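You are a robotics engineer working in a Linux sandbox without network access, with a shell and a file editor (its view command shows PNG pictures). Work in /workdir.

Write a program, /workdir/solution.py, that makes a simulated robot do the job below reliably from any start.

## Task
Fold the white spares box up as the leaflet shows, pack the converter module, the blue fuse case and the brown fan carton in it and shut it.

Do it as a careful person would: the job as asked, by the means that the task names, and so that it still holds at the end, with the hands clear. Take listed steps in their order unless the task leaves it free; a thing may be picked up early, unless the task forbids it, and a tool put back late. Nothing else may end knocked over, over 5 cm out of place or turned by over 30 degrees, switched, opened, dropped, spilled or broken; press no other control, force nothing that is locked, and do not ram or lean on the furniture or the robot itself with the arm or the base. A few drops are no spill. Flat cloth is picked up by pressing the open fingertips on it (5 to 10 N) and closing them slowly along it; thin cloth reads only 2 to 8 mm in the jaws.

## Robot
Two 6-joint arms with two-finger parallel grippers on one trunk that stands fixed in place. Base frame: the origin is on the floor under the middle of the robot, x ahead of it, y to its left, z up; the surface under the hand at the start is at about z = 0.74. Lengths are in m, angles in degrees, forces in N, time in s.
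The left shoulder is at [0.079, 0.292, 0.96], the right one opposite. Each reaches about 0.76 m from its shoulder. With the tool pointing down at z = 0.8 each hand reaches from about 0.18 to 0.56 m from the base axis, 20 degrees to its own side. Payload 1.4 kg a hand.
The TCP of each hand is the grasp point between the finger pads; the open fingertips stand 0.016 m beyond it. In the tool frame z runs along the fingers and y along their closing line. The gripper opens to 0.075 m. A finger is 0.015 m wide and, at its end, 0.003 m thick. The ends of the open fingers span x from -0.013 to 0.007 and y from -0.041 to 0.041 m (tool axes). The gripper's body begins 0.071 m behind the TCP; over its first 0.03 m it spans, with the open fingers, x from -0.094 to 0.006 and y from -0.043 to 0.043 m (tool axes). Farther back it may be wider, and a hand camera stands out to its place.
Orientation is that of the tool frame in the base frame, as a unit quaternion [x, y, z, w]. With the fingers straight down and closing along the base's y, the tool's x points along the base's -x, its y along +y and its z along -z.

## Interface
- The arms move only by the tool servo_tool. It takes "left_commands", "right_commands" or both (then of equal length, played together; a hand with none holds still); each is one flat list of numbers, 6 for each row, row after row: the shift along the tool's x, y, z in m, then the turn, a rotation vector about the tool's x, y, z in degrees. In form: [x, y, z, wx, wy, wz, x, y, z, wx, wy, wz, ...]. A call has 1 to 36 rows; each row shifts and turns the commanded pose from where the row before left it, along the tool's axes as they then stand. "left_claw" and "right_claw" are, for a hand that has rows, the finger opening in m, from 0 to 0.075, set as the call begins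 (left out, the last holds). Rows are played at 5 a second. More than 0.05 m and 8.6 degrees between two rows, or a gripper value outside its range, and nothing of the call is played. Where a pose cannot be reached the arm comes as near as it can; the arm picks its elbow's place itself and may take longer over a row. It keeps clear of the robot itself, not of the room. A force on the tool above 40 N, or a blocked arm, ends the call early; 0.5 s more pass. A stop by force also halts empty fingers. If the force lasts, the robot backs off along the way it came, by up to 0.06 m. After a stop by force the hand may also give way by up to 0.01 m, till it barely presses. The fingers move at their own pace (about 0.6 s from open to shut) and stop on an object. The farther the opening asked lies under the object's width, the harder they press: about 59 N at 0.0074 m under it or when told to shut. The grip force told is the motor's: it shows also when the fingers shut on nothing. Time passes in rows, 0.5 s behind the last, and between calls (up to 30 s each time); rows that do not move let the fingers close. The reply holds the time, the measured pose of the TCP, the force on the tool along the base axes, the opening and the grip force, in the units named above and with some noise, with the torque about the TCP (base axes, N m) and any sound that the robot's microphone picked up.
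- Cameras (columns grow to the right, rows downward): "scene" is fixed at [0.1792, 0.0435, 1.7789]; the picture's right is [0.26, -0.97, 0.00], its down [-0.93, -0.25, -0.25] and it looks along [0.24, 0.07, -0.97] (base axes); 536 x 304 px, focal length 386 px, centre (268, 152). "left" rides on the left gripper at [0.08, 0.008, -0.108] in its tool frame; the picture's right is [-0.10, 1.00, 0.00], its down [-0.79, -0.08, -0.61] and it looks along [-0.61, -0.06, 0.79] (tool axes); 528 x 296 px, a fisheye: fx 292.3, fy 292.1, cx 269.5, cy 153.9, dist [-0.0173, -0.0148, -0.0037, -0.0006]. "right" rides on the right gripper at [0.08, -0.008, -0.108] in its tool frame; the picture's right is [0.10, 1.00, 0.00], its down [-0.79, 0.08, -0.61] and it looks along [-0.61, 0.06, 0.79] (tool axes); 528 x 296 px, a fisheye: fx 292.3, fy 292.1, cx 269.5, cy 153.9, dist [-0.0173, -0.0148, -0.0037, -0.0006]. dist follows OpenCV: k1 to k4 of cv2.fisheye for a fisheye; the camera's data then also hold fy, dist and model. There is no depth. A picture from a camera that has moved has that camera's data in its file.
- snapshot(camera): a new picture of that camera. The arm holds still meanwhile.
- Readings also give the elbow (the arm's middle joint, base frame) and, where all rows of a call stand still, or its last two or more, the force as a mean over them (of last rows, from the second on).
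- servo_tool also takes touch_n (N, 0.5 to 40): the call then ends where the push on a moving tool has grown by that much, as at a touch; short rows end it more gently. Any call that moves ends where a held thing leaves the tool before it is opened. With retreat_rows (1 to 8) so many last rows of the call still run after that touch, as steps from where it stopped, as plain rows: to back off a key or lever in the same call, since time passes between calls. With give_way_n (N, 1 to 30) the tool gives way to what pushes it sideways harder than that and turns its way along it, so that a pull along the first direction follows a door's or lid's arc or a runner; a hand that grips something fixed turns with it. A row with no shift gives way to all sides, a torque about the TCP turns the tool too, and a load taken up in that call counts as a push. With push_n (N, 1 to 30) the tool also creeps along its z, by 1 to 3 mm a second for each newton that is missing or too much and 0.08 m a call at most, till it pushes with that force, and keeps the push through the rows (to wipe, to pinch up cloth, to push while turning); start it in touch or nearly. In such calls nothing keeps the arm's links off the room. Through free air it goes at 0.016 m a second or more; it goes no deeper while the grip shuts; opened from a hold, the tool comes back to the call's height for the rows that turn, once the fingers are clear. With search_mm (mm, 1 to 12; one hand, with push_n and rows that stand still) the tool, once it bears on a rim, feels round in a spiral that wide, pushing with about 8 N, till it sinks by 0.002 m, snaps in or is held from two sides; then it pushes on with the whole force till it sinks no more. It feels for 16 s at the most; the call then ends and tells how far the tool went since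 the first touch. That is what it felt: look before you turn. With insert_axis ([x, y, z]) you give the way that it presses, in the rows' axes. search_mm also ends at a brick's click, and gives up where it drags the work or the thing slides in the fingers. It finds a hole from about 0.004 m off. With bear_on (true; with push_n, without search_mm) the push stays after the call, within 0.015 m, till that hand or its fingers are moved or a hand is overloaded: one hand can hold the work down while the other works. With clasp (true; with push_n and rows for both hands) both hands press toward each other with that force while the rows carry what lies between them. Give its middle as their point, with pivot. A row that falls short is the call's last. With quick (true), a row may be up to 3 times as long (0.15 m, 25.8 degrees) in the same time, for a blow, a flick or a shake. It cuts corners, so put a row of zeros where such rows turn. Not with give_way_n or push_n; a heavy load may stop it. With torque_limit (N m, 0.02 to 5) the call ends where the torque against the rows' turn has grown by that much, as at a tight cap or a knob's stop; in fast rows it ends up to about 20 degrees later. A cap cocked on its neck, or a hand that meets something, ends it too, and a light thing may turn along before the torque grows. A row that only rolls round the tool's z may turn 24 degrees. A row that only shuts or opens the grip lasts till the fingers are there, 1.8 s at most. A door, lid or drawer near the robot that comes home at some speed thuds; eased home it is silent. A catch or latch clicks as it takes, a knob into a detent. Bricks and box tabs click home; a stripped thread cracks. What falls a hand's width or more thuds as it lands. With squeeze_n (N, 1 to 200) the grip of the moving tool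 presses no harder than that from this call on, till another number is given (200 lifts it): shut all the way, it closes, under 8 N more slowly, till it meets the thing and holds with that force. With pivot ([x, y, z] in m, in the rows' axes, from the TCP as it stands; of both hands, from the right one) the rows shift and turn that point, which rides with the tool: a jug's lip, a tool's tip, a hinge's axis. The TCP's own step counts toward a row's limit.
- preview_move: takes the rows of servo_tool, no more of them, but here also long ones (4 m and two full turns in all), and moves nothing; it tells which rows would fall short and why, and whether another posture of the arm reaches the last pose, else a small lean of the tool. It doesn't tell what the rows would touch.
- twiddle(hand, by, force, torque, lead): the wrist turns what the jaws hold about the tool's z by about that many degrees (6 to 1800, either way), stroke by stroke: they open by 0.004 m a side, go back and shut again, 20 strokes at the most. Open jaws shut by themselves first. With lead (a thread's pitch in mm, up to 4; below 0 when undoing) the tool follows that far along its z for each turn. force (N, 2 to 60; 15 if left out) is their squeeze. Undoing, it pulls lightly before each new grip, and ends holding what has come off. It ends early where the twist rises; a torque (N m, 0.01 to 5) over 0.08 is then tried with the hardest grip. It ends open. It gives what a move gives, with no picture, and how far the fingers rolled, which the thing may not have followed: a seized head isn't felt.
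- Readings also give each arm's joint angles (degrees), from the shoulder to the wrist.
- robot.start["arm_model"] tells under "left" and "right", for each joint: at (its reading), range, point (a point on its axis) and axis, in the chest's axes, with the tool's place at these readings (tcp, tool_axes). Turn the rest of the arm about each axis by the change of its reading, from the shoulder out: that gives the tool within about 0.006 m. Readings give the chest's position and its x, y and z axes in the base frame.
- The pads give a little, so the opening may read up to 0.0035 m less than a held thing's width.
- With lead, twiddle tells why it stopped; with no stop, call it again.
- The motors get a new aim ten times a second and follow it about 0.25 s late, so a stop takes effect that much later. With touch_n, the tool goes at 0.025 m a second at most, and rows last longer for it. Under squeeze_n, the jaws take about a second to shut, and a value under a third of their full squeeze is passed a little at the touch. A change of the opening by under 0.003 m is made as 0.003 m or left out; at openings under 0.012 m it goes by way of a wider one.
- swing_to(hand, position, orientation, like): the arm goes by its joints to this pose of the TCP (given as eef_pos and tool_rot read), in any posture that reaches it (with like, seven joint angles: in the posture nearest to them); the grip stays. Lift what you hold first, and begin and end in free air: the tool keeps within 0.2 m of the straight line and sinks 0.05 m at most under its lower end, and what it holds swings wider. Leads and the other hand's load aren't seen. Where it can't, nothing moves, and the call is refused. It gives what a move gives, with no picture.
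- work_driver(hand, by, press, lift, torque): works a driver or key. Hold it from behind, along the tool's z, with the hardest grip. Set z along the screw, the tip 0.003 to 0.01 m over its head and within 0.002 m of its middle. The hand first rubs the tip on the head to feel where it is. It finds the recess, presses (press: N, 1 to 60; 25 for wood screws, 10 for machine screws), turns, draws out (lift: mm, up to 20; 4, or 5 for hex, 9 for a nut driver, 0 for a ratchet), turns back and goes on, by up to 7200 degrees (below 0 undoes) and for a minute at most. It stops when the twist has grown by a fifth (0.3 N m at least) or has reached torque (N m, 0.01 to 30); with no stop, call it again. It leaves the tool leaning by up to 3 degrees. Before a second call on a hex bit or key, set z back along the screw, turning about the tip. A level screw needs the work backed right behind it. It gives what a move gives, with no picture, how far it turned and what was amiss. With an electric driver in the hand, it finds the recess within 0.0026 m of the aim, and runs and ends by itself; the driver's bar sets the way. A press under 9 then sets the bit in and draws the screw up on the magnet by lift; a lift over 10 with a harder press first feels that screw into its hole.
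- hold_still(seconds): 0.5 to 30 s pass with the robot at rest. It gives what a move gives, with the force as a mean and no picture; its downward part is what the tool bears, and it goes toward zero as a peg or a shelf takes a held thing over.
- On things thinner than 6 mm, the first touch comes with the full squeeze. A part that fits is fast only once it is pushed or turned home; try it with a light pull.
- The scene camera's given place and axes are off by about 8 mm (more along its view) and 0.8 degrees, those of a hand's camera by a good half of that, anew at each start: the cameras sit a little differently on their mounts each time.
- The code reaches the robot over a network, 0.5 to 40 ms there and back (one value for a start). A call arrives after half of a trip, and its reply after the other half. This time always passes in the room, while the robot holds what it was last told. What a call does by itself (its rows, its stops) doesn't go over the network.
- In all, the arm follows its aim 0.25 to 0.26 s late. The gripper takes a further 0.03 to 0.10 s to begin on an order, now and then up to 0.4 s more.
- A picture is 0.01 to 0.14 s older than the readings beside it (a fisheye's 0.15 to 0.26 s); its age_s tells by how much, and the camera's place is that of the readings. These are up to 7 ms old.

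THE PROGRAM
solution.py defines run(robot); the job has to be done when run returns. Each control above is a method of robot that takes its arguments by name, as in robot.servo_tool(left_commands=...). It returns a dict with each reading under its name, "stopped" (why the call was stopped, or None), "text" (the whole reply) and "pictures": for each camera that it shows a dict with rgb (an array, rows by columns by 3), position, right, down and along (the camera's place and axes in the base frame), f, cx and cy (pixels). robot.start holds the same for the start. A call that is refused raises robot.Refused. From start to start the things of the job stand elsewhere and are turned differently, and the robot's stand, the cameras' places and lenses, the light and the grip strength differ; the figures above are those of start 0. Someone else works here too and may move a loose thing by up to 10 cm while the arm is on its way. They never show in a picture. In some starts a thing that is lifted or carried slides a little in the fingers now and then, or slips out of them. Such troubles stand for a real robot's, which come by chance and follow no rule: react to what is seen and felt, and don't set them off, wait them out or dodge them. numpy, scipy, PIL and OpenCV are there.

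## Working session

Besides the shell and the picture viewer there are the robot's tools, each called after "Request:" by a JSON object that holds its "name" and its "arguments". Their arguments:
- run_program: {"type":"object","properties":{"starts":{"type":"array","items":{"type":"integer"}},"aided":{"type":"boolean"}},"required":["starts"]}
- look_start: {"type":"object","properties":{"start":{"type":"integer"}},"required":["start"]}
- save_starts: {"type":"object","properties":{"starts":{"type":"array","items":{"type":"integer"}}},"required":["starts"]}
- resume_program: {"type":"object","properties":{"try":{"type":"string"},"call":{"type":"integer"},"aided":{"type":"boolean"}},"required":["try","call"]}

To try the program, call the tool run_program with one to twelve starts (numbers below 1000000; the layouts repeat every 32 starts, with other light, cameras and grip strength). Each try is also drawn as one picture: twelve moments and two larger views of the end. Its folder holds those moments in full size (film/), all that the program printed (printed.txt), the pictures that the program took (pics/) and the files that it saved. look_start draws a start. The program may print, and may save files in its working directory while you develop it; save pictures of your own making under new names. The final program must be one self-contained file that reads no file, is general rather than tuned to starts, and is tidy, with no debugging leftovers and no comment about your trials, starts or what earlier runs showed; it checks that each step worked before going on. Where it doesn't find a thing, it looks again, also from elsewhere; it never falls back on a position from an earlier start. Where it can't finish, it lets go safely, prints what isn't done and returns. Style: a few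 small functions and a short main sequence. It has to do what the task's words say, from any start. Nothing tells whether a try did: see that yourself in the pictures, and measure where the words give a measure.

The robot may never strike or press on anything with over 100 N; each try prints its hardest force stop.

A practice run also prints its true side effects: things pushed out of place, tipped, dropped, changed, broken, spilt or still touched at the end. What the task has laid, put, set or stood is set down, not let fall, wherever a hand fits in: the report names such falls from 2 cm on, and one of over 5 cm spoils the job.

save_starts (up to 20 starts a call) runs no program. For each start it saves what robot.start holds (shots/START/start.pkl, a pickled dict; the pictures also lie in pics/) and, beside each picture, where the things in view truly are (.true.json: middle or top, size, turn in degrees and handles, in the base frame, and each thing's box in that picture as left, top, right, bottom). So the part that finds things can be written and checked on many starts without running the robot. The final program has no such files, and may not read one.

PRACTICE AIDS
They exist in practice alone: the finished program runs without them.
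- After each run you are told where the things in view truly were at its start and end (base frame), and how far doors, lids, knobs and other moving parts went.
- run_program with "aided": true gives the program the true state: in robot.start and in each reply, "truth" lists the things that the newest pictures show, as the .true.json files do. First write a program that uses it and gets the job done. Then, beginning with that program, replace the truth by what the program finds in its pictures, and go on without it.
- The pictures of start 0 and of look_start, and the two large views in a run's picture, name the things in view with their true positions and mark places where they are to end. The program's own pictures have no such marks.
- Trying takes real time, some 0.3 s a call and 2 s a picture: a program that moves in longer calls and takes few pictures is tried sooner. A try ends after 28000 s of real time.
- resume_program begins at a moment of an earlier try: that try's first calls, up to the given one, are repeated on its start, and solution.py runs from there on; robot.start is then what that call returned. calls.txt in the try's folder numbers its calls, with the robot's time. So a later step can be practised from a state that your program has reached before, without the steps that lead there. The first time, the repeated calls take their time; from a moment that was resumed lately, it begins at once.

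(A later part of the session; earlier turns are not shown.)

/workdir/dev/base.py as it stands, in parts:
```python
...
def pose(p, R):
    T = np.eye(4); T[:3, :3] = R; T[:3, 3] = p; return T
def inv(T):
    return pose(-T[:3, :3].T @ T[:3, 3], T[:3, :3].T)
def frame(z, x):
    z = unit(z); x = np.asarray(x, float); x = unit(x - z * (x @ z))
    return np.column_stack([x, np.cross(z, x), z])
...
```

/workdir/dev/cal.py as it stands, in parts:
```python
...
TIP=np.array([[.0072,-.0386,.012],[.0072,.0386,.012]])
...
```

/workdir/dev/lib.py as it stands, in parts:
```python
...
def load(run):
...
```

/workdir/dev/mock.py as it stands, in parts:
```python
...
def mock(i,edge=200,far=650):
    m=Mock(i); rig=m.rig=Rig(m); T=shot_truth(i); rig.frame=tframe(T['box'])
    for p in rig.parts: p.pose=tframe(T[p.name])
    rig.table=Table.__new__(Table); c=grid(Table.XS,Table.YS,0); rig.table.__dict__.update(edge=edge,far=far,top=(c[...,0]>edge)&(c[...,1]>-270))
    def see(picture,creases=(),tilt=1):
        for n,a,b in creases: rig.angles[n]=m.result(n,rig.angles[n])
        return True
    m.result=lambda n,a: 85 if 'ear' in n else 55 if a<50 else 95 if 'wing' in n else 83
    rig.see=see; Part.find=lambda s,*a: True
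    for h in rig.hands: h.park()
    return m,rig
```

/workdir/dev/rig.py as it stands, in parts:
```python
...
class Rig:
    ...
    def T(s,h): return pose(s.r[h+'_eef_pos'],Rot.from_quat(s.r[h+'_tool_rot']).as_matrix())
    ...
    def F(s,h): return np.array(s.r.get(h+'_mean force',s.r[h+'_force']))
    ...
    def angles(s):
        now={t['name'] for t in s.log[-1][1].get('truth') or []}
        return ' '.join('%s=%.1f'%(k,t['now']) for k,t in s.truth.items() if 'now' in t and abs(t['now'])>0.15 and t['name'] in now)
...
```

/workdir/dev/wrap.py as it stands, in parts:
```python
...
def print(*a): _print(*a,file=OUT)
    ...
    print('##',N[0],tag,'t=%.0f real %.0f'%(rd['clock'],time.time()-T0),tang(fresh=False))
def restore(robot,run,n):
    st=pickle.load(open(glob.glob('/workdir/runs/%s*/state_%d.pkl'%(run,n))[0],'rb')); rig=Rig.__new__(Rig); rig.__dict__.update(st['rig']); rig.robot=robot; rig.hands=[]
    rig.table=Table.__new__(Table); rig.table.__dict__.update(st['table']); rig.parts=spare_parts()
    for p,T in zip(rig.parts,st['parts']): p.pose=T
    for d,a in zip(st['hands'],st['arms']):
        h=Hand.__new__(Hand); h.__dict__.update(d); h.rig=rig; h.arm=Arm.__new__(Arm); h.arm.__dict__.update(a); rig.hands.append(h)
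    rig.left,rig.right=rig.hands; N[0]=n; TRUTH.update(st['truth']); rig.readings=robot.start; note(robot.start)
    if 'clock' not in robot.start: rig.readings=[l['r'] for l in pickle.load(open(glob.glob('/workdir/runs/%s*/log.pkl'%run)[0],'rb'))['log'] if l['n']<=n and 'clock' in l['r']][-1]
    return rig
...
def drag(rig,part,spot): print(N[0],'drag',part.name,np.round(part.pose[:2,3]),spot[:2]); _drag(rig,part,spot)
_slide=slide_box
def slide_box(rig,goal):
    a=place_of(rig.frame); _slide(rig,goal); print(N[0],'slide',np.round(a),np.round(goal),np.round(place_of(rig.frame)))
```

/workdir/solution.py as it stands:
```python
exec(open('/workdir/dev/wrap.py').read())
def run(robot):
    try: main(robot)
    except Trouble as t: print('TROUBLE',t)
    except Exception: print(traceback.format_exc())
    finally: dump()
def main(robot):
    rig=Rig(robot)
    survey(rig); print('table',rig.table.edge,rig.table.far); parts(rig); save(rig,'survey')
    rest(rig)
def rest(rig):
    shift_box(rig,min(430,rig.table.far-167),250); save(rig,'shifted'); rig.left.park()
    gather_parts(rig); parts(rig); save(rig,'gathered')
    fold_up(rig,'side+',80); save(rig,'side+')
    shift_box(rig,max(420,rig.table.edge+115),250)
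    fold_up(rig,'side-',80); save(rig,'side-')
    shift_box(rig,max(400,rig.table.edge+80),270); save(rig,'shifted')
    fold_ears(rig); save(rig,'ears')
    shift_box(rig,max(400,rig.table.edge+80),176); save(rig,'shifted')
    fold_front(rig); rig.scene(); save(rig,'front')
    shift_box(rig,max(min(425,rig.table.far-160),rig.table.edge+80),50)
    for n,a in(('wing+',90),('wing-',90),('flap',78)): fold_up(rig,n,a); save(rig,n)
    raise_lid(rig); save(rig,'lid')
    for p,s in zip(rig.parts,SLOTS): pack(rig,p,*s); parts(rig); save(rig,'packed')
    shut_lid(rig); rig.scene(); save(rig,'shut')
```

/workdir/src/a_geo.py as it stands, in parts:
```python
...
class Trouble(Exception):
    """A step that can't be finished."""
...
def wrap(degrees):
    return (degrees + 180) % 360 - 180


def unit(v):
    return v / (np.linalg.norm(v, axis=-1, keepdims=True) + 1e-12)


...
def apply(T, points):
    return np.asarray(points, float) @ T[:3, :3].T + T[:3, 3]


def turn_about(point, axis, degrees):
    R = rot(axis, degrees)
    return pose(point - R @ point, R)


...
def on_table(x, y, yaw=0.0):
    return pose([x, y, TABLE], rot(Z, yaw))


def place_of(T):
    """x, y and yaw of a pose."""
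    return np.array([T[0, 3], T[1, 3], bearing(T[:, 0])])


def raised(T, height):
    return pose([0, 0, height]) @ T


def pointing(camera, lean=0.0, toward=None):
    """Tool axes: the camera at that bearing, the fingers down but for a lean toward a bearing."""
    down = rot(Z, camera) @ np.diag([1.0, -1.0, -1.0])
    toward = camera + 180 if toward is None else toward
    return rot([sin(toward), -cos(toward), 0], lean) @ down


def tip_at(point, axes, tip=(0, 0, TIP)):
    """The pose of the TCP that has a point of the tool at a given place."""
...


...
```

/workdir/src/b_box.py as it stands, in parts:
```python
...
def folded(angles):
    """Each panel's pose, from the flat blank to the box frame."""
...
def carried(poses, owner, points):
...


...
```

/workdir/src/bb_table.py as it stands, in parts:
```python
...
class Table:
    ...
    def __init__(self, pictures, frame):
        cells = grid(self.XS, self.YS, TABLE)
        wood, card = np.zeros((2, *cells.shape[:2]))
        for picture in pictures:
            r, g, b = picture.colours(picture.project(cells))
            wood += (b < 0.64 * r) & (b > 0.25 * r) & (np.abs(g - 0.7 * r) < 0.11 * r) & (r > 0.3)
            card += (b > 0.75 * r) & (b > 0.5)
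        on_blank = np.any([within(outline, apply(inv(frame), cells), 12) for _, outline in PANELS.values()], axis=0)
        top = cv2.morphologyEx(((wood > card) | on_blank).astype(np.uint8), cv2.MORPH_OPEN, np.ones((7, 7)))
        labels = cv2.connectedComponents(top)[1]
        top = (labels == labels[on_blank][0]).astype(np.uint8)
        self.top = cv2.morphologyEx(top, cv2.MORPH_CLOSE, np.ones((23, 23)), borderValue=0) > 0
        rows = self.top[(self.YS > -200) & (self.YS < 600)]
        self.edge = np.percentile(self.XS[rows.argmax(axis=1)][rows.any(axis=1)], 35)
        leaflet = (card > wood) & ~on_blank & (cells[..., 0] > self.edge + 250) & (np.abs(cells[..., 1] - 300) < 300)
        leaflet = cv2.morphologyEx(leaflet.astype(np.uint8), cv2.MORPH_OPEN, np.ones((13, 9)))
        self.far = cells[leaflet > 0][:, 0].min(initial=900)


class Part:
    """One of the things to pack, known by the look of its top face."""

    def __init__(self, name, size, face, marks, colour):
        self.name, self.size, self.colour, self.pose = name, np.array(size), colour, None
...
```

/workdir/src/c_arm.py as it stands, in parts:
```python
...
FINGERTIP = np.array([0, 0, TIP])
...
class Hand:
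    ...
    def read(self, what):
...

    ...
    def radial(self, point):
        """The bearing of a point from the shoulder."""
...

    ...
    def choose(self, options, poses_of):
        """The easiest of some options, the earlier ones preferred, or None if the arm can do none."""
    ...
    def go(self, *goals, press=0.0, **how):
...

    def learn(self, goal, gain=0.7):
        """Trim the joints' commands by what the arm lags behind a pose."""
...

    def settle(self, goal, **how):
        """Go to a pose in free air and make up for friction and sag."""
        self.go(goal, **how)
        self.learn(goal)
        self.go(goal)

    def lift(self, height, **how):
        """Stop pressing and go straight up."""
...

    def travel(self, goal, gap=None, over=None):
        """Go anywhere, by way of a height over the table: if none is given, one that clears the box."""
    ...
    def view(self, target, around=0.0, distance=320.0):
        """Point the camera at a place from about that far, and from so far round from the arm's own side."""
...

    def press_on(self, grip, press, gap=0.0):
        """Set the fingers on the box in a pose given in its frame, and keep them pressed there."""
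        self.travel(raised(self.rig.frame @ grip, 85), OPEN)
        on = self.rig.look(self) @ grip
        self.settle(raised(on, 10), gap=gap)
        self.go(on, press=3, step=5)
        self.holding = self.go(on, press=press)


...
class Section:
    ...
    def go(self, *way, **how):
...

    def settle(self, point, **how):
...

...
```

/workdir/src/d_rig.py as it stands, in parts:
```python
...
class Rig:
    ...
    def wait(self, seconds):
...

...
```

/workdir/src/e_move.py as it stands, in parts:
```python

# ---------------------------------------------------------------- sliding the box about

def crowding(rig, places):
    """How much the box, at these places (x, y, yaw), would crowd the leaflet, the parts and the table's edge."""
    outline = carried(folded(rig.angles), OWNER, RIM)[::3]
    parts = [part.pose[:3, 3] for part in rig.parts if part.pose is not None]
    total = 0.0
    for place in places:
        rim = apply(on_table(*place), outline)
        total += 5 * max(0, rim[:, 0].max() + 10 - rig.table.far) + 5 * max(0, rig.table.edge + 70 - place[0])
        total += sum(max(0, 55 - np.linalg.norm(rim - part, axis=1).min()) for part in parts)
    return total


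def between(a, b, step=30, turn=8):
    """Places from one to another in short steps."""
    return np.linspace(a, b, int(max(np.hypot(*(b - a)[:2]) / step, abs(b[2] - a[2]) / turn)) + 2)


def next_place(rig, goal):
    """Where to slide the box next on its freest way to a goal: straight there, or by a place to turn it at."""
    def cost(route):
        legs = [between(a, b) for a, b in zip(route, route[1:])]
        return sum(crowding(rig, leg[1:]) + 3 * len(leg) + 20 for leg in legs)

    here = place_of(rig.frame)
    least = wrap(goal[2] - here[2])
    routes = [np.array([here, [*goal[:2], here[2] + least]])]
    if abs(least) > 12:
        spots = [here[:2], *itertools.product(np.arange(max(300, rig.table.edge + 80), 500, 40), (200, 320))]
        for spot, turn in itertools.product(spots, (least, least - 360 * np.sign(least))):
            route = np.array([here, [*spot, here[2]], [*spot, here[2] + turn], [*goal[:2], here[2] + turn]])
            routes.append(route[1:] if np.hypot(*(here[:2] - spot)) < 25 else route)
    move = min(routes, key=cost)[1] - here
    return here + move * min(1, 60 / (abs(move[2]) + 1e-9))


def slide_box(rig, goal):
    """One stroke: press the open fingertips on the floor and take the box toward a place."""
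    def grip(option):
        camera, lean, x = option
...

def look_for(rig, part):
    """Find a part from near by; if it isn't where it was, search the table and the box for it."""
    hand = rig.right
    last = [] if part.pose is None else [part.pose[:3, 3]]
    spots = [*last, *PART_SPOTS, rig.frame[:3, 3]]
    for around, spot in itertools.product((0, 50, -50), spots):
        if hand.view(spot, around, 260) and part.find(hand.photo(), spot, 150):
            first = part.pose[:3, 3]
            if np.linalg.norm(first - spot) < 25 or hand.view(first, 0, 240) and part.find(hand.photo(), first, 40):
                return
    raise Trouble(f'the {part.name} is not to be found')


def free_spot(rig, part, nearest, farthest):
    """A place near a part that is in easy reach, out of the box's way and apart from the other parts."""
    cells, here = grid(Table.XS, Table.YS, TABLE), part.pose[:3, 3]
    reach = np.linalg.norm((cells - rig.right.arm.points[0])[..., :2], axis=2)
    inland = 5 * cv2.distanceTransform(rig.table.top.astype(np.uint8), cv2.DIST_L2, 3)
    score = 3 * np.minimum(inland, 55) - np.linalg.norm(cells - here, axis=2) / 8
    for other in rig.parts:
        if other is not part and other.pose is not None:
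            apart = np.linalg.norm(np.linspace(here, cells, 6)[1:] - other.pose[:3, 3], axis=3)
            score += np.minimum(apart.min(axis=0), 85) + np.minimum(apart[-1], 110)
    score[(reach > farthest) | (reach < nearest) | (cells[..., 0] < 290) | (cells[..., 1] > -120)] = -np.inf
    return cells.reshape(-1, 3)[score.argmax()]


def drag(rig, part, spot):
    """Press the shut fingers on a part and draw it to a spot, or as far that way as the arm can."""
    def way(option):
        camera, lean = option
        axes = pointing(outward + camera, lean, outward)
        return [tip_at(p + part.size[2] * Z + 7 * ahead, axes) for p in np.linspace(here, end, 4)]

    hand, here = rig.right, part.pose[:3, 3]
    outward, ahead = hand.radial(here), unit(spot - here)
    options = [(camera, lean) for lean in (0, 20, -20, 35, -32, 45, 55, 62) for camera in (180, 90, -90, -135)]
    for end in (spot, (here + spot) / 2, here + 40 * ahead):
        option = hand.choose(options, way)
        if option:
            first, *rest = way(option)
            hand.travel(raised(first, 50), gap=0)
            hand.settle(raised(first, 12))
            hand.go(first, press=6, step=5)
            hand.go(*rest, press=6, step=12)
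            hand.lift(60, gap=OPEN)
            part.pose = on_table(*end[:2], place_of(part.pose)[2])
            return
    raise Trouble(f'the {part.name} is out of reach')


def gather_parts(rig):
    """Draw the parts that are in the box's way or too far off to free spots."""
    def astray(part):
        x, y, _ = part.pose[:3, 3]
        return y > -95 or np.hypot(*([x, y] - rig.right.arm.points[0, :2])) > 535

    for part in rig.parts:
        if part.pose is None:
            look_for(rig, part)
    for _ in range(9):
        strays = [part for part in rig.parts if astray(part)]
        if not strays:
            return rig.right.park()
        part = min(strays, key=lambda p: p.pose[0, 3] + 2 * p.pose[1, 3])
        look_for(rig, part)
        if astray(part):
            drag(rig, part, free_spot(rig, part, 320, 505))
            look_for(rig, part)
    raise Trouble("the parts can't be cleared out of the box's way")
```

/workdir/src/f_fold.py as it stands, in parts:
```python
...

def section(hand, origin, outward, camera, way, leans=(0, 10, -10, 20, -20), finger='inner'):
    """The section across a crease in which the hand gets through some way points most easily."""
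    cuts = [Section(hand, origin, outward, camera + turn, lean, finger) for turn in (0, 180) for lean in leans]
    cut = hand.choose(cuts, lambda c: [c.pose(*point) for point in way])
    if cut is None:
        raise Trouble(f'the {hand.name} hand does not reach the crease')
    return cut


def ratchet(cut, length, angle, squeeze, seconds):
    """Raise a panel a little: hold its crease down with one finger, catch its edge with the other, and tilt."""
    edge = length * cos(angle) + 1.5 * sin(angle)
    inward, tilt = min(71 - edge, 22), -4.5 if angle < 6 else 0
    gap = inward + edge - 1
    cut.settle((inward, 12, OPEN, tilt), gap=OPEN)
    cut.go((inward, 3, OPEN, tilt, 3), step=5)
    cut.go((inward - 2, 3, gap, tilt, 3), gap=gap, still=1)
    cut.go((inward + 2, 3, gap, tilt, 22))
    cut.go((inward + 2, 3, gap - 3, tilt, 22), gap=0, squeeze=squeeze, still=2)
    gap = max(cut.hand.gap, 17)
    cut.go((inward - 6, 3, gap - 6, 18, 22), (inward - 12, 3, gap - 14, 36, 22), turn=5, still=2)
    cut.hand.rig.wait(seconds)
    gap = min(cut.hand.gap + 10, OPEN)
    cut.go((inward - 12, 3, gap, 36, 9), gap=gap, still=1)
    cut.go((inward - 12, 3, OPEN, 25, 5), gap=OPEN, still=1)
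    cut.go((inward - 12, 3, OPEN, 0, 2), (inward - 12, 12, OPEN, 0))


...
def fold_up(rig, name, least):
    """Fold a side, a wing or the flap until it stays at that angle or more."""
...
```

```bash
cd /workdir; head -40 runs/080_start0/out.txt | cut -c1-220; for i in 6 18 22; do echo == $i; head -9 runs/080_start$i/out.txt | cut -c1-200; done
```

```text
table 215.0 595.0
converter [549. -87.  47.]/[ 571.  -81. -130.] blue [ 383. -314.   59.]/[ 406. -308. -120.] brown [ 411. -152.   18.]/[ 434. -145.   18.]
## 29 survey t=62 real 46 
38 slide [395. 130.  -5.] [428. 250.   0.] [427. 225.  -2.]
47 slide [427. 225.  -2.] [428. 250.   0.] [429. 236.  -2.]
56 slide [429. 236.  -2.] [428. 250.   0.] [430. 237.  -2.]
65 slide [430. 237.  -2.] [428. 250.   0.] [430. 237.  -2.]
74 slide [430. 237.  -2.] [428. 250.  -0.] [430. 237.  -2.]
83 slide [430. 237.  -2.] [428. 250.  -0.] [429. 238.  -2.]
92 slide [429. 238.  -2.] [428. 250.   0.] [430. 237.  -2.]
101 slide [430. 237.  -2.] [428. 250.  -0.] [430. 238.  -2.]
110 slide [430. 238.  -2.] [428. 250.  -0.] [430. 238.  -2.]
## 110 shifted t=150 real 116 
113 drag converter module [551. -87.] [ 530. -120.]
converter [ 553. -134.   54.]/[ 573. -126. -126.] blue [ 383. -314.   59.]/[ 406. -308. -120.] brown [ 411. -152.   18.]/[ 434. -145.   18.]
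## 124 gathered t=175 real 131 
133 STOP stopped in row 7 (left hand): the arm was blocked (hand on something outside) ['fold_up:1104', 'ratchet:1068', 'go:724']
139 l see [(112, 0.9)] [435. 235.  -1.] err [-9.2 -2.5  1.2 -0.2 -0.3  0.7] sR 6/6
152 l see [(110, 0.9)] [441. 234.  -1.] err [-9.2 -0.8  1.4  0.1 -0.5  0.2] sR 5/5
159 STOP stopped in row 7 (left hand): the arm was blocked (hand on something outside) ['fold_up:1104', 'ratchet:1068', 'go:724']
165 l see [(110, 0.9)] [439. 234.  -1.] err [-8.8 -1.1  1.5 -0.1 -0.4  0.1] sR 6/5
172 STOP stopped in row 7 (left hand): the arm was blocked (hand on something outside) ['fold_up:1104', 'ratchet:1068', 'go:724']
178 l see [(112, 0.91)] [437. 234.  -1.] err [-9.3 -0.2  1.5 -0.1 -0.4  0. ] sR 5/5
185 STOP stopped in row 7 (left hand): the arm was blocked (hand on something outside) ['fold_up:1104', 'ratchet:1068', 'go:724']
191 l see [(108, 0.89)] [429. 237.  -3.] err [-9.3 -0.8  1.3 -0.1 -0.4  0.3] sR 5/5
198 STOP stopped in row 7 (left hand): the arm was blocked (hand on something outside) ['fold_up:1104', 'ratchet:1068', 'go:724']
204 l see [(109, 0.89)] [423. 237.  -3.] err [-9.7 -1.   1.3 -0.1 -0.1 -0.1] sR 6/5
211 STOP stopped in row 8 (left hand): the arm was blocked (hand on something outside) ['fold_up:1104', 'ratchet:1068', 'go:724']
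217 l see [(108, 0.9)] [409. 239.  -4.] err [-10.3  -2.    1.3  -0.1  -0.4   0.5] sR 5/5
224 STOP stopped in row 8 (left hand): the arm was blocked (hand on something outside) ['fold_up:1104', 'ratchet:1068', 'go:724']
230 l see [(108, 0.91)] [390. 242.  -4.] err [-11.3  -1.6   1.   -0.1  -0.1   0.7] sR 6/5
237 STOP stopped in row 8 (left hand): the arm was blocked (hand on something outside) ['fold_up:1104', 'ratchet:1068', 'go:724']
243 l see [(110, 0.91)] [375. 244.  -4.] err [-11.3  -3.    0.4  -0.2  -0.1   0.6] sR 7/5
256 l see [(111, 0.9)] [380. 242.  -4.] err [-11.8  -2.3   0.7  -0.1  -0.2  -0.2] sR 6/5
263 STOP stopped in row 7 (left hand): the arm was blocked (hand on something outside) ['fold_up:1104', 'ratchet:1068', 'go:724']
269 l see [(112, 0.91)] [378. 243.  -4.] err [-11.3  -2.3   0.3  -0.2  -0.1   0.1] sR 7/5
276 STOP stopped in row 1 (left hand): the force on the tool passed its limit at 40 N (the readings are from after the stop) ['fold_up:1104', 'ratchet:1068', 'go:724']
282 l see [(110, 0.91)] [386. 240.  -3.] err [-10.8  -2.2   0.5  -0.   -0.2  -0.2] sR 7/5
TROUBLE the box's side+ doesn't stay up
== 6
table 165.0 550.0
converter [501. -34.  88.]/[519. -32. -93.] blue [ 353. -171.   35.]/[ 361. -171. -147.] brown None/[375. -19. -35.]
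## 29 survey t=62 real 46 
38 l see [(20, 0.13), (20, 0.21), (164, 0.94)] [363. 343. -28.] err [-17.3  -6.7  -0.2   0.4  -0.    0.2] 
38 slide [367. 348. -28.] [367. 348.   0.] [363. 343. -28.]
47 l see [(25, 0.17), (34, 0.2), (167, 0.93)] [363. 343. -28.] err [-17.1  -7.1  -0.3   0.4  -0.    0.4] 
47 slide [363. 343. -28.] [363. 343.   0.] [363. 343. -28.]
56 l see [(25, 0.17), (45, 0.26), (164, 0.93)] [362. 343. -27.] err [-17.5  -6.9  -0.3   0.3  -0.    0.8] 
56 slide [363. 343. -28.] [363. 343.  -0.] [362. 343. -27.]
== 18
table 265.0 750.0
converter [659.  27.  83.]/[678.  30. -93.] blue [ 346. -139.   71.]/[ 359. -141. -110.] brown [ 484. -162.   -8.]/[ 497. -165.   82.]
## 29 survey t=62 real 45 
38 l see [(19, 0.17), (24, 0.19), (141, 0.95)] [431. 228. -31.] err [-13.6   0.3  -0.1   0.1   0.    1.3] 
38 slide [442. 147. -29.] [430. 250.  -0.] [431. 228. -31.]
47 l see [(20, 0.2), (26, 0.23), (146, 0.92)] [428. 238. -31.] err [-13.7   0.3  -0.    0.   -0.    1.5] 
47 slide [431. 228. -31.] [430. 250.   0.] [428. 238. -31.]
56 l see [(20, 0.19), (26, 0.23), (154, 0.96)] [427. 241. -30.] err [-13.5  -0.1   0.3   0.1  -0.    0.5] 
56 slide [428. 238. -31.] [430. 250.  -0.] [427. 241. -30.]
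== 22
table 275.0 675.0
converter [ 582. -334.   -4.]/[ 584. -330.   -4.] blue [ 382. -221.   83.]/[ 383. -219.   83.] brown [ 594. -245.    7.]/[ 595. -240.   97.]
## 28 survey t=57 real 42 
37 slide [ 507.  163. -173.] [ 435.  200. -173.] [ 482.  178. -171.]
46 slide [ 482.  178. -171.] [ 435.  200. -171.] [ 474.  182. -171.]
55 slide [ 474.  182. -171.] [ 435.  200. -171.] [ 473.  183. -171.]
64 slide [ 473.  183. -171.] [ 435.  200. -171.] [ 472.  183. -171.]
73 slide [ 472.  183. -171.] [ 435.  200. -171.] [ 472.  183. -171.]
82 slide [ 472.  183. -171.] [ 435.  200. -171.] [ 471.  184. -171.]
```

```bash
cd /workdir; cat > dev/lg.py <<'E'
"""lg.py run first last hand [keys]: fingertips in the believed box frame"""
exec(open('/workdir/dev/lib.py').read())
run,a,b,h=sys.argv[1],int(sys.argv[2]),int(sys.argv[3]),sys.argv[4]; keys=sys.argv[5:]; k=int(h=='r'); nm=('left','right')[k]
for l in pickle.load(open(glob.glob('/workdir/runs/%s*/log.pkl'%run)[0],'rb'))['log']:
    if a<=l['n']<=b and 'clock' in l['r']:
        r=l['r']; g=1000*r[nm+'_finger_gap']; T=inv(l['frame'])@l['poses'][k]; t=apply(T,[[0,g/2,TIP],[0,-g/2,TIP]]); c=apply(inv(l['frame'])@l['cmds'][k],[0,0,0])-apply(inv(l['frame'])@pose(1000*np.array(r[nm+'_eef_pos'])),[0,0,0])
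        i=lambda v:' '.join('%d'%round(x) for x in v)
        print(l['n'],[f for f in l['by'] if f not in('call','play','go','<module>','wait')][-1][:9],'[%s|%s]'%(i(t[0]),i(t[1])),'g%.0f f%.0f'%(g,r[nm+'_grasp_force']),'z(%s)'%i(T[:2,2]*57.3),'F(%s)'%i(r[nm+'_force']),'lag%.0f'%np.linalg.norm(c),' '.join('%s%.0f'%(x,l['ang'][x]) for x in keys if x in l['ang']),'STOP' if r.get('stopped') else '')
E
python3 dev/lg.py 080_start0 125 152 l sR; sed -n '/^def creaseT/,/^def /p' dev/plan.py; sed -n '/^def load/,/^def /p' dev/prim.py dev/rig.py dev/base.py
```

```text
125 travel [153 -4 86|78 -5 86] g75 f0 z(0 -20) F(5 0 1) lag5 sR0 
127 settle [160 -5 13|85 -5 19] g75 f0 z(-4 -19) F(0 -1 0) lag5 sR0 
128 settle [161 -5 10|86 -5 16] g75 f0 z(-4 -19) F(4 0 0) lag6 sR0 
129 ratchet [159 -4 2|84 -4 9] g75 f0 z(-4 -19) F(-2 0 4) lag17 sR0 
130 ratchet [159 -5 2|89 -5 7] g70 f0 z(-4 -19) F(-7 2 4) lag17 sR0 
131 ratchet [158 -4 -3|89 -3 1] g69 f0 z(-3 -19) F(-7 1 20) lag76 sR0 
132 ratchet [157 -3 -2|95 -2 0] g63 f10 z(-3 -19) F(-5 1 21) lag77 sR0 
133 ratchet [120 -4 26|94 -4 7] g32 f0 z(30 -20) F(0 0 3) lag163 sR6 STOP
134 ratchet [101 -3 11|101 -3 11] g0 f11 z(29 -20) F(0 1 1) lag8 sR6 
135 ratchet [101 -5 8|93 -5 3] g10 f0 z(31 -19) F(-3 1 15) lag74 sR6 
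136 ratchet [164 -4 36|97 -3 4] g75 f0 z(23 -19) F(-2 0 7) lag35 sR6 
137 ratchet [170 -5 14|95 -5 14] g75 f0 z(0 -19) F(-6 0 1) lag4 sR6 
138 leave [147 -3 71|72 -3 74] g75 f0 z(-2 -19) F(2 1 1) lag11 sR6 
140 settle [152 -4 8|77 -5 10] g75 f0 z(-2 -19) F(-2 0 2) lag9 sR3 
141 settle [154 -5 8|79 -5 9] g75 f0 z(-1 -19) F(1 0 0) lag14 sR2 
142 ratchet [154 -5 4|80 -5 5] g75 f0 z(-1 -19) F(0 0 6) lag8 sR0 
143 ratchet [153 -5 4|84 -5 5] g69 f0 z(-1 -19) F(0 0 4) lag6 sR0 
144 ratchet [152 -5 0|83 -5 -1] g69 f0 z(0 -19) F(-3 1 20) lag68 sR1 
145 ratchet [142 -5 0|85 -4 0] g57 f7 z(0 -19) F(0 0 23) lag67 sR-0 
146 ratchet [94 -7 7|78 -7 -3] g19 f0 z(27 -20) F(-3 2 22) lag136 sR5 
147 ratchet [79 -6 -3|79 -6 -3] g0 f12 z(26 -20) F(-2 1 21) lag128 sR5 
148 ratchet [93 -5 8|85 -5 3] g10 f0 z(30 -20) F(-2 0 12) lag60 sR5 
149 ratchet [157 -4 35|88 -4 4] g75 f0 z(22 -19) F(-2 1 5) lag21 sR5 
150 ratchet [170 -8 11|95 -8 11] g75 f0 z(0 -20) F(-6 2 0) lag9 sR5 
151 leave [147 -5 70|72 -5 72] g75 f0 z(-2 -19) F(1 -1 1) lag13 sR5 
def creaseT(B,o,u,cam,lean,uA,zA,gap,b):
    o=np.array(o,float)/1000; u=np.array(u,float)
    R0=frame([0,0,-1],cam); sg=-np.sign(R0[:,1]@u)
    R=rot(np.cross(u,[0,0,1]),b)@R0@rot([0,1,0],lean)
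    pt=(0 if abs(lean)<2 else -.007 if lean>0 else .0063,sg*gap/2000,TZ)
    return B@at(o+u*uA/1000+[0,0,zA/1000],R,pt)
def options(arms,B,os,u,way,leans=(0,-15,15,-30,30),n=3):
def load(g,h,T,F=None,pt=(0,0,TZ),M=None,q0=None,off=0):
    """command that brings the true tool to T while it pushes with F (base axes) at its point pt"""
    A=g.arm[h]; A2=A.rng; A.rng=A2+g.dq[h][:,None]
    q,e=A.ik(T,(g.q(h) if q0 is None else q0)+g.dq[h]); A.rng=A2
    if e>5e-4 or (np.abs(q-g.dq[h]-A2.mean(1))>np.diff(A2,axis=1)[:,0]/2-1.5).any(): print('UNREACH',h,np.round(T[:3,3],3),np.round(q-g.dq[h]),round(e,4))
    if F is not None:
        F=np.array(F,float); q=q+np.degrees(A.jac(q)[1].T@np.r_[F,np.cross(T[:3,:3]@pt,F)+(0 if M is None else M)]/KP)
    return A.fk(q-g.dq[h]+off)
def at(p,R,pt=(0,0,TZ)): return pose(np.array(p)-R@np.array(pt),R)
```

```bash
cd /workdir; python3 - <<'E'
p='src/e_move.py'; s=open(p).read()
look=s[s.index("def look_for"):s.index("def drag(")]
gather=s[s.index("def gather_parts"):]
look=look.replace("    inland = 5 * cv2.distanceTransform(rig.table.top.astype(np.uint8), cv2.DIST_L2, 3)\n","").replace("np.minimum(inland, 55)","np.minimum(rig.table.inland, 55)")
s='''

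# ---------------------------------------------------------------- sliding the box about

STANCES = [(camera, lean) for lean in (0, 20, -20, 35, -32, 45, 55, 62) for camera in (180, 90, -90, -135, 135)]

# Edges at which the box is turned: the panel, the edge's x and y, and the y of the point that the box turns about.
TURNING_EDGES = [('inner', 97, -167, 140), ('flap', 88, 305, -27)]


def stroke(hand, start, end, press, stances=STANCES):
    """Press the shut fingers on a point and draw them along to another; tells whether the arm reaches that far."""
    def way(stance):
        camera, lean = stance
        return [tip_at(p, pointing(outward + camera, lean, outward)) for p in np.linspace(start, end, 4)]

    outward = hand.radial((start + end) / 2)
    stance = hand.choose(stances, way)
    if stance is None:
        return False
    first, *rest = way(stance)
    hand.travel(raised(first, 50), gap=0)
    hand.settle(raised(first, 12), within=4)
    hand.go(first, press=press, step=5)
    hand.go(*rest, press=press, step=12)
    lead = np.zeros(3)
    for _ in range(3):
        lag = (end - apply(hand.pose, FINGERTIP)) * (1, 1, 0)
        if 4 < np.linalg.norm(lag) < 45:
            lead += 0.8 * lag
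            hand.go(pose(lead) @ rest[-1], press=press, step=12)
    hand.lift(60, gap=0)
    return True


def crowding(rig, places, margin=10):
    """How much the box, at these places (x, y, yaw), would crowd the leaflet, the parts and the table's edge."""
    outline = carried(folded(rig.angles), OWNER, RIM)[::3]
    parts = [part.pose[:3, 3] for part in rig.parts if part.pose is not None]
    total = 0.0
    for place in places:
        rim = apply(on_table(*place), outline)
        total += 5 * max(0, rim[:, 0].max() + margin - rig.table.far)
        total += 5 * max(0, rig.table.edge + 25 + margin - rim[:, 0].mean())
        total += sum(max(0, 45 + margin - np.linalg.norm(rim - part, axis=1).min()) for part in parts)
    return total


def plan_turn(rig, here, goal):
    """The freest spot at which to turn the box on its way to a goal, and by how much."""
    def cost(plan):
        spot, turn = plan
        route = np.array([here, [*spot, here[2]], [*spot, here[2] + turn], [*goal[:2], here[2] + turn]])
        length = np.abs(np.diff(route, axis=0)).sum()
        return crowding(rig, np.linspace(route[:-1], route[1:], 8).reshape(-1, 3), 35) + length

    least = wrap(goal[2] - here[2])
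    spots = [here[:2], *itertools.product(np.arange(max(310, rig.table.edge + 70), 470, 30), (200, 250, 300))]
    return min(itertools.product(spots, (least, least - 360 * np.sign(least))), key=cost)


def turn_box(rig, degrees):
    """Push on an edge far from the box's middle, so that it turns; tells whether there is one to push on."""
    pushes = []
    for name, half, y, pivot in TURNING_EDGES:
        side = np.sign(degrees * (y - pivot))
        after = rig.frame @ turn_about(pivot * Y, Z, degrees)
        start, end = apply(rig.frame, [side * (half + 20), y, 0]), apply(after, [side * (half + 3), y, 0])
        if rig.angles[name] < 4 and rig.table.bears(start) and rig.table.bears(end):
            pushes.append((crowding(rig, [place_of(after)], 35), start, end, after))
    for _, start, end, after in sorted(pushes, key=lambda push: push[0]):
        if stroke(rig.left, start, end, 3.5, STANCES[:20]):
            rig.frame = after
            return True
    return False


def slide_box(rig, spot):
    """Press a finger on the floor and draw the box to a spot."""
    move = np.r_[spot - rig.frame[:2, 3], 0]
    start = rig.frame[:3, 3] + CARD * Z + X * np.clip(420 - rig.frame[0, 3] - move[0] / 2, -45, 45)
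    if not stroke(rig.left, start, start + move, 5, STANCES[:15]):
        raise Trouble('the box is out of reach')
    rig.frame = pose(move) @ rig.frame


def shift_box(rig, x, y):
    """Bring the box to a place, its lid to the left; a little short of it or askew if the leaflet is near."""
    places = [np.array([x - back, y, yaw]) for back in (0, 8, 16, 30, 50) for yaw in (0, 5, 9)]
    goal = min(places, key=lambda place: crowding(rig, [place]) + x - place[0] + place[2] / 2)
    for _ in range(24):
        rig.left.view(rig.frame[:3, 3])
        here = place_of(rig.look(rig.left))
        if abs(wrap(goal[2] - here[2])) > 4:
            spot, turn = plan_turn(rig, here, goal)
            if np.hypot(*(here[:2] - spot)) > 25:
                slide_box(rig, np.array(spot))
            elif not turn_box(rig, np.clip(turn, -25, 25)):
                slide_box(rig, goal[:2])
        elif abs(goal[0] - here[0]) > 9 or abs(goal[1] - here[1]) > 15:
            slide_box(rig, goal[:2])
        else:
            return
    raise Trouble("the box doesn't slide to where it can be worked")


# ---------------------------------------------------------------- moving the parts

'''+look+'''def drag(rig, part, spot):
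    """Press a finger on a part and draw it to a spot, or as far that way as the arm can."""
    here = part.pose[:3, 3]
    ahead = unit(spot - here)
    finger = part.size[2] * Z + 7 * ahead
    for end in (spot, (here + spot) / 2, here + 40 * ahead):
        if stroke(rig.right, here + finger, end + finger, 5):
            part.pose = pose(end - here) @ part.pose
            return
    raise Trouble(f'the {part.name} is out of reach')


'''+gather
open(p,'w').write(s)

p='src/bb_table.py'; s=open(p).read()
a=s.index("        top = (labels =="); b=s.index("        leaflet = (card")
s=s[:a]+'''        top = (labels == labels[on_blank][0]).astype(np.uint8)
        top = cv2.morphologyEx(top, cv2.MORPH_CLOSE, np.ones((23, 23)), borderValue=0)
        self.inland = 5 * cv2.distanceTransform(top, cv2.DIST_L2, 3)
        rows = top[(self.YS > -200) & (self.YS < 600)]
        self.edge = np.percentile(self.XS[rows.argmax(axis=1)][rows.any(axis=1)], 35)
'''+s[b:]
s=s.replace('''min(initial=900)
''','''min(initial=900)

    def bears(self, point):
        """Whether a finger can be set on the table at a point."""
        inland = self.inland[np.abs(self.YS - point[1]).argmin(), np.abs(self.XS - point[0]).argmin()]
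        return inland > 20 and self.edge + 20 < point[0] < self.far - 30
''')
open(p,'w').write(s)

p='src/c_arm.py'; s=open(p).read()
s=s.replace('''    def settle(self, goal, **how):
        """Go to a pose in free air and make up for friction and sag."""
        self.go(goal, **how)
        self.learn(goal)
        self.go(goal)
''','''    def settle(self, goal, within=1.5, **how):
        """Go to a pose in free air and make up for friction and sag."""
        self.go(goal, **how)
        for _ in range(4):
            if np.linalg.norm(apply(self.pose - goal, FINGERTIP)) > within:
                self.learn(goal)
                self.go(goal)
''')
s=s.replace('''    def press_on(self, grip, press, gap=0.0):''','''    def press_on(self, grip, press, gap=0.0):''')
open(p,'w').write(s)
p='src/f_fold.py'; s=open(p).read()
s=s.replace("min(71 - edge, 22)","min(68 - edge, 22)").replace("squeeze=squeeze, still=2)","squeeze=squeeze, still=4)")
s=s.replace("    cut.hand.rig.wait(seconds)\n","    if cut.hand.gap > 2:\n        cut.hand.rig.wait(seconds)\n")
s=s.replace("leans=(0, 10, -10, 20, -20)","leans=(0, 10, -10)")
open(p,'w').write(s)
p='dev/mock.py'; s=open(p).read()
s=s.replace("top=(c[...,0]>edge)&(c[...,1]>-270))","inland=np.minimum(c[...,0]-edge,c[...,1]+270))")
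open(p,'w').write(s)
p='dev/wrap.py'; s=open(p).read()
s=s[:s.index("_slide=slide_box")]+'''_slide=slide_box
def slide_box(rig,spot): print(N[0],'slide',np.round(place_of(rig.frame)),np.round(spot)); _slide(rig,spot)
_turn=turn_box
def turn_box(rig,d): a=place_of(rig.frame); r=_turn(rig,d); print(N[0],'turn',np.round(a),round(d),r,np.round(place_of(rig.frame))); return r
'''
open(p,'w').write(s)
s=open('solution.py').read()
s=s.replace("shift_box(rig,min(430,rig.table.far-167),250)","shift_box(rig,max(380,rig.table.edge+45),250)")
open('solution.py','w').write(s)
E
cat > /tmp/t.py <<'E'
exec(open('/workdir/dev/mock.py').read())
s=open('/workdir/solution.py').read(); exec(s[s.index('def rest'):])
N=[0]; w=open('/workdir/dev/wrap.py').read(); exec(w[w.index('_slide=slide_box'):])
def save(rig,tag):
    if tag=='lid': rig.robot.w=44
def parts(rig): pass
for i,e,f in eval(sys.argv[1]):
    t=time.time(); m,rig=mock(i,e,f); print('==',i)
    m.result=lambda n,a: 85 if 'ear' in n else a if n in('front','back','lid') else 8 if n=='inner' else 55 if a<50 else 95 if 'wing' in n else 83
    try: rest(rig)
    except Trouble as x: print('TROUBLE',x)
    print(m.n,m.r['clock'],time.time()-t)
E
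cp /tmp/t.py dev/dry.py; python3 dev/dry.py '(6,165,550),(22,275,675),(26,350,730)'
```

```text
== 6
0 slide [381. 340. -29.] [310 300]
0 turn [310. 300. -29.] 25 False [310. 300. -29.]
0 slide [310. 300. -29.] [380 250]
0 slide [380. 250. -29.] [310 300]
0 turn [310. 300. -29.] 25 False [310. 300. -29.]
0 slide [310. 300. -29.] [380 250]
0 slide [380. 250. -29.] [310 300]
0 turn [310. 300. -29.] 25 False [310. 300. -29.]
0 slide [310. 300. -29.] [380 250]
0 slide [380. 250. -29.] [310 300]
0 turn [310. 300. -29.] 25 False [310. 300. -29.]
0 slide [310. 300. -29.] [380 250]
0 slide [380. 250. -29.] [310 300]
0 turn [310. 300. -29.] 25 False [310. 300. -29.]
0 slide [310. 300. -29.] [380 250]
0 slide [380. 250. -29.] [310 300]
0 turn [310. 300. -29.] 25 False [310. 300. -29.]
0 slide [310. 300. -29.] [380 250]
0 slide [380. 250. -29.] [310 300]
0 turn [310. 300. -29.] 25 False [310. 300. -29.]
0 slide [310. 300. -29.] [380 250]
0 slide [380. 250. -29.] [310 300]
0 turn [310. 300. -29.] 25 False [310. 300. -29.]
0 slide [310. 300. -29.] [380 250]
0 slide [380. 250. -29.] [310 300]
0 turn [310. 300. -29.] 25 False [310. 300. -29.]
0 slide [310. 300. -29.] [380 250]
0 slide [380. 250. -29.] [310 300]
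0 turn [310. 300. -29.] 25 False [310. 300. -29.]
0 slide [310. 300. -29.] [380 250]
0 slide [380. 250. -29.] [310 300]
0 turn [310. 300. -29.] 25 False [310. 300. -29.]
0 slide [310. 300. -29.] [380 250]
0 slide [380. 250. -29.] [310 300]
0 turn [310. 300. -29.] 25 False [310. 300. -29.]
0 slide [310. 300. -29.] [380 250]
TROUBLE the box doesn't slide to where it can be worked
134 244.99999999999991 3.6060850620269775
== 22
0 slide [ 504.  164. -172.] [405 250]
0 turn [ 405.  250. -172.] -25 True [393. 251. 163.]
0 turn [393. 251. 163.] -25 True [446. 221. 138.]
0 slide [446. 221. 138.] [405 250]
0 turn [405. 250. 138.] -25 True [440. 201. 113.]
0 slide [440. 201. 113.] [405 250]
0 turn [405. 250. 113.] -25 True [416. 190.  88.]
0 turn [416. 190.  88.] -25 True [401. 132.  63.]
0 turn [401. 132.  63.] -25 True [362.  85.  38.]
0 slide [362.  85.  38.] [375 200]
0 turn [375. 200.  38.] -25 True [320. 174.  13.]
0 slide [320. 174.  13.] [405 200]
0 turn [405. 200.  13.] -13 True [374. 196.  -0.]
0 slide [374. 196.  -0.] [380 250]
0 slide [380. 250.  -0.] [420 250]
0 slide [420. 250.  -0.] [400 270]
0 slide [400. 270.  -0.] [400 176]
0 slide [400. 176.  -0.] [425  50]
528 1319.4000000000026 5.614447355270386
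== 26
0 slide [504. 171.  45.] [450 250]
0 turn [450. 250.  45.] -25 True [399. 217.  20.]
0 slide [399. 217.  20.] [450 250]
0 turn [450. 250.  20.] -20 True [402. 242.  -0.]
0 slide [402. 242.  -0.] [465 250]
0 slide [465. 250.  -0.] [430 270]
0 slide [430. 270.  -0.] [430 176]
0 slide [430. 176.  -0.] [430  50]
476 1197.2000000000019 3.95102858543396
```

```bash
cd /workdir; python3 - <<'E'
p='src/e_move.py'; s=open(p).read()
a=s.index("# Edges at which"); b=s.index("def stroke")
s=s[:a]+'''# Edges to turn the box by: the crease that has to be flat, a point of the edge, the way to push.
TURNING_EDGES = [(name, np.array([sx * x, y, 0]), np.array([sx * way[0], way[1], 0]))
                 for sx, s in ((1, '+'), (-1, '-'))
                 for name, x, y, way in (('inner', 97, -167, -X), ('flap', 88, 305, -X),
                                         ('wing' + s, 143, 230, -X), ('side' + s, 125, -139, Y))]
MASS_CENTRE, GYRATION = 50 * Y, 140.0   # of the blank


'''+s[b:]
a=s.index("def plan_turn"); b=s.index("def slide_box")
s=s[:a]+'''def pushes(rig, frame, turn):
    """The strokes on an edge that begin a turn of the box, each with the pose it leaves; the freest first."""
    found = []
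    for name, point, way in TURNING_EDGES:
        lever = np.cross(point - MASS_CENTRE, way)[2]
        after = frame @ turn_about(MASS_CENTRE + np.cross(Z, way) * GYRATION ** 2 / lever, Z, np.clip(turn, -25, 25))
        start, end = apply(frame, point - 20 * way), apply(after, point - 3 * way)
        if lever * turn > 0 and rig.angles[name] < 4 and rig.table.bears(start) and rig.table.bears(end):
            found.append((crowding(rig, [place_of(after)], 35) - abs(lever) / 10, start, end, after))
    return [push[1:] for push in sorted(found, key=lambda push: push[0])]


def plan_turn(rig, here, goal):
    """The freest spot at which to turn the box on its way to a goal, and by how much."""
    def cost(plan):
        spot, turn = plan
        route = np.array([here, [*spot, here[2]], [*spot, here[2] + turn], [*goal[:2], here[2] + turn]])
        length = np.abs(np.diff(route, axis=0)).sum() + 2000 * (not pushes(rig, on_table(*route[1]), turn))
        return crowding(rig, np.linspace(route[:-1], route[1:], 5).reshape(-1, 3), 30) + length

    least = wrap(goal[2] - here[2])
    spots = [here[:2], *itertools.product(np.arange(max(310, rig.table.edge + 70), 470, 30), (190, 240, 290))]
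    return min(itertools.product(spots, (least, least - 360 * np.sign(least))), key=cost)


def turn_box(rig, turn):
    """Push on an edge far from the box's middle, so that it turns; tells whether one was in reach."""
    for start, end, after in pushes(rig, rig.frame, turn):
        if stroke(rig.left, start, end, 3.5, STANCES[:20]):
            rig.frame = after
            return True
    return False


'''+s[b:]
s=s.replace("""            if np.hypot(*(here[:2] - spot)) > 25:
                slide_box(rig, np.array(spot))
            elif not turn_box(rig, np.clip(turn, -25, 25)):
                slide_box(rig, goal[:2])
""","""            if np.hypot(*(here[:2] - spot)) > 25 or not turn_box(rig, turn):
                slide_box(rig, np.array(spot))
""")
open(p,'w').write(s)
E
python3 dev/dry.py '(6,165,550),(22,275,675),(28,170,550),(23,160,550)' | cut -c1-100 | awk '{printf "%s; ", $0} END {print ""}'
```

```text
== 6; 0 slide [381. 340. -29.] [310 290]; 0 turn [310. 290. -29.] 29 True [350. 349.  -4.]; 0 slide [350. 349.  -4.] [380 250]; 0 slide [380. 250.  -4.] [340 240]; 0 turn [340. 240.  -4.] 9 True [336. 240.   5.]; 0 slide [336. 240.   5.] [412 250]; 0 slide [412. 250.   5.] [400 270]; 0 slide [400. 270.   5.] [400 176]; 0 slide [400. 176.   5.] [370 190]; 0 turn [370. 190.   5.] -5 True [372. 190.  -0.]; 0 slide [372. 190.  -0.] [390  50]; 492 1235.4000000000017 4.899033308029175; == 22; 0 slide [ 504.  164. -172.] [375 240]; 0 turn [ 375.  240. -172.] -188 True [363. 241. 163.]; 0 turn [363. 241. 163.] -163 True [416. 211. 138.]; 0 turn [416. 211. 138.] -138 True [374. 154. 113.]; 0 slide [374. 154. 113.] [375 190]; 0 turn [375. 190. 113.] -113 True [386. 130.  88.]; 0 turn [386. 130.  88.] -88 True [371.  71.  63.]; 0 slide [371.  71.  63.] [375 190];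 0 turn [375. 190.  63.] -63 True [336. 143.  38.]; 0 slide [336. 143.  38.] [405 190]; 0 turn [405. 190.  38.] -38 True [350. 164.  13.]; 0 turn [350. 164.  13.] -13 True [319. 160.  -0.]; 0 slide [319. 160.  -0.] [380 250]; 0 slide [380. 250.  -0.] [420 250]; 0 slide [420. 250.  -0.] [400 270]; 0 slide [400. 270.  -0.] [400 176]; 0 slide [400. 176.  -0.] [425  50]; 523 1313.9000000000024 5.641154050827026; == 28; 0 slide [388. 283.  -4.] [380 250]; 0 slide [380. 250.  -4.] [340 240]; 0 turn [340. 240.  -4.] 9 True [336. 240.   5.]; 0 slide [336. 240.   5.] [412 250]; 0 slide [412. 250.   5.] [400 270]; 0 slide [400. 270.   5.] [400 176]; 0 slide [400. 176.   5.] [370 190]; 0 turn [370. 190.   5.] -5 True [372. 190.  -0.]; 0 slide [372. 190.  -0.] [390  50]; 488 1223.6000000000017 4.5641865730285645; == 23; 0 turn [319. 136.  11.] -11 True [292. 133.  -0.]; 0 slide [292. 133.  -0.] [380 250]; 0 turn [380. 250.  -0.] 5 True [378. 250.   5.]; 0 slide [378. 250.   5.] [412 250]; 0 slide [412. 250.   5.] [400 270]; 0 slide [400. 270.   5.] [400 176]; 0 slide [400. 176.   5.] [370 190]; 0 turn [370. 190.   5.] -5 True [372. 190.  -0.]; 0 slide [372. 190.  -0.] [390  50]; 466 1178.8000000000022 4.269110202789307; 
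```

```bash
cd /workdir; python3 - <<'E'
s=open('solution.py').read()
a=s.index("    shift_box(rig,max(min(425"); b=s.index("    raise_lid")
s=s[:a]+"""    shift_box(rig,max(385,rig.table.edge+45),50); fold_up(rig,'wing+',90); save(rig,'wing+')
    shift_box(rig,max(415,rig.table.edge+90),50)
    for n,a in(('wing-',90),('flap',78)): fold_up(rig,n,a); save(rig,n)
"""+s[b:]
open('solution.py','w').write(s)
E
python3 dev/dry.py '(0,215,595),' | tail -2
```

```text
0 slide [385.  50.   0.] [415  50]
465 1179.5000000000023 4.119600057601929
```

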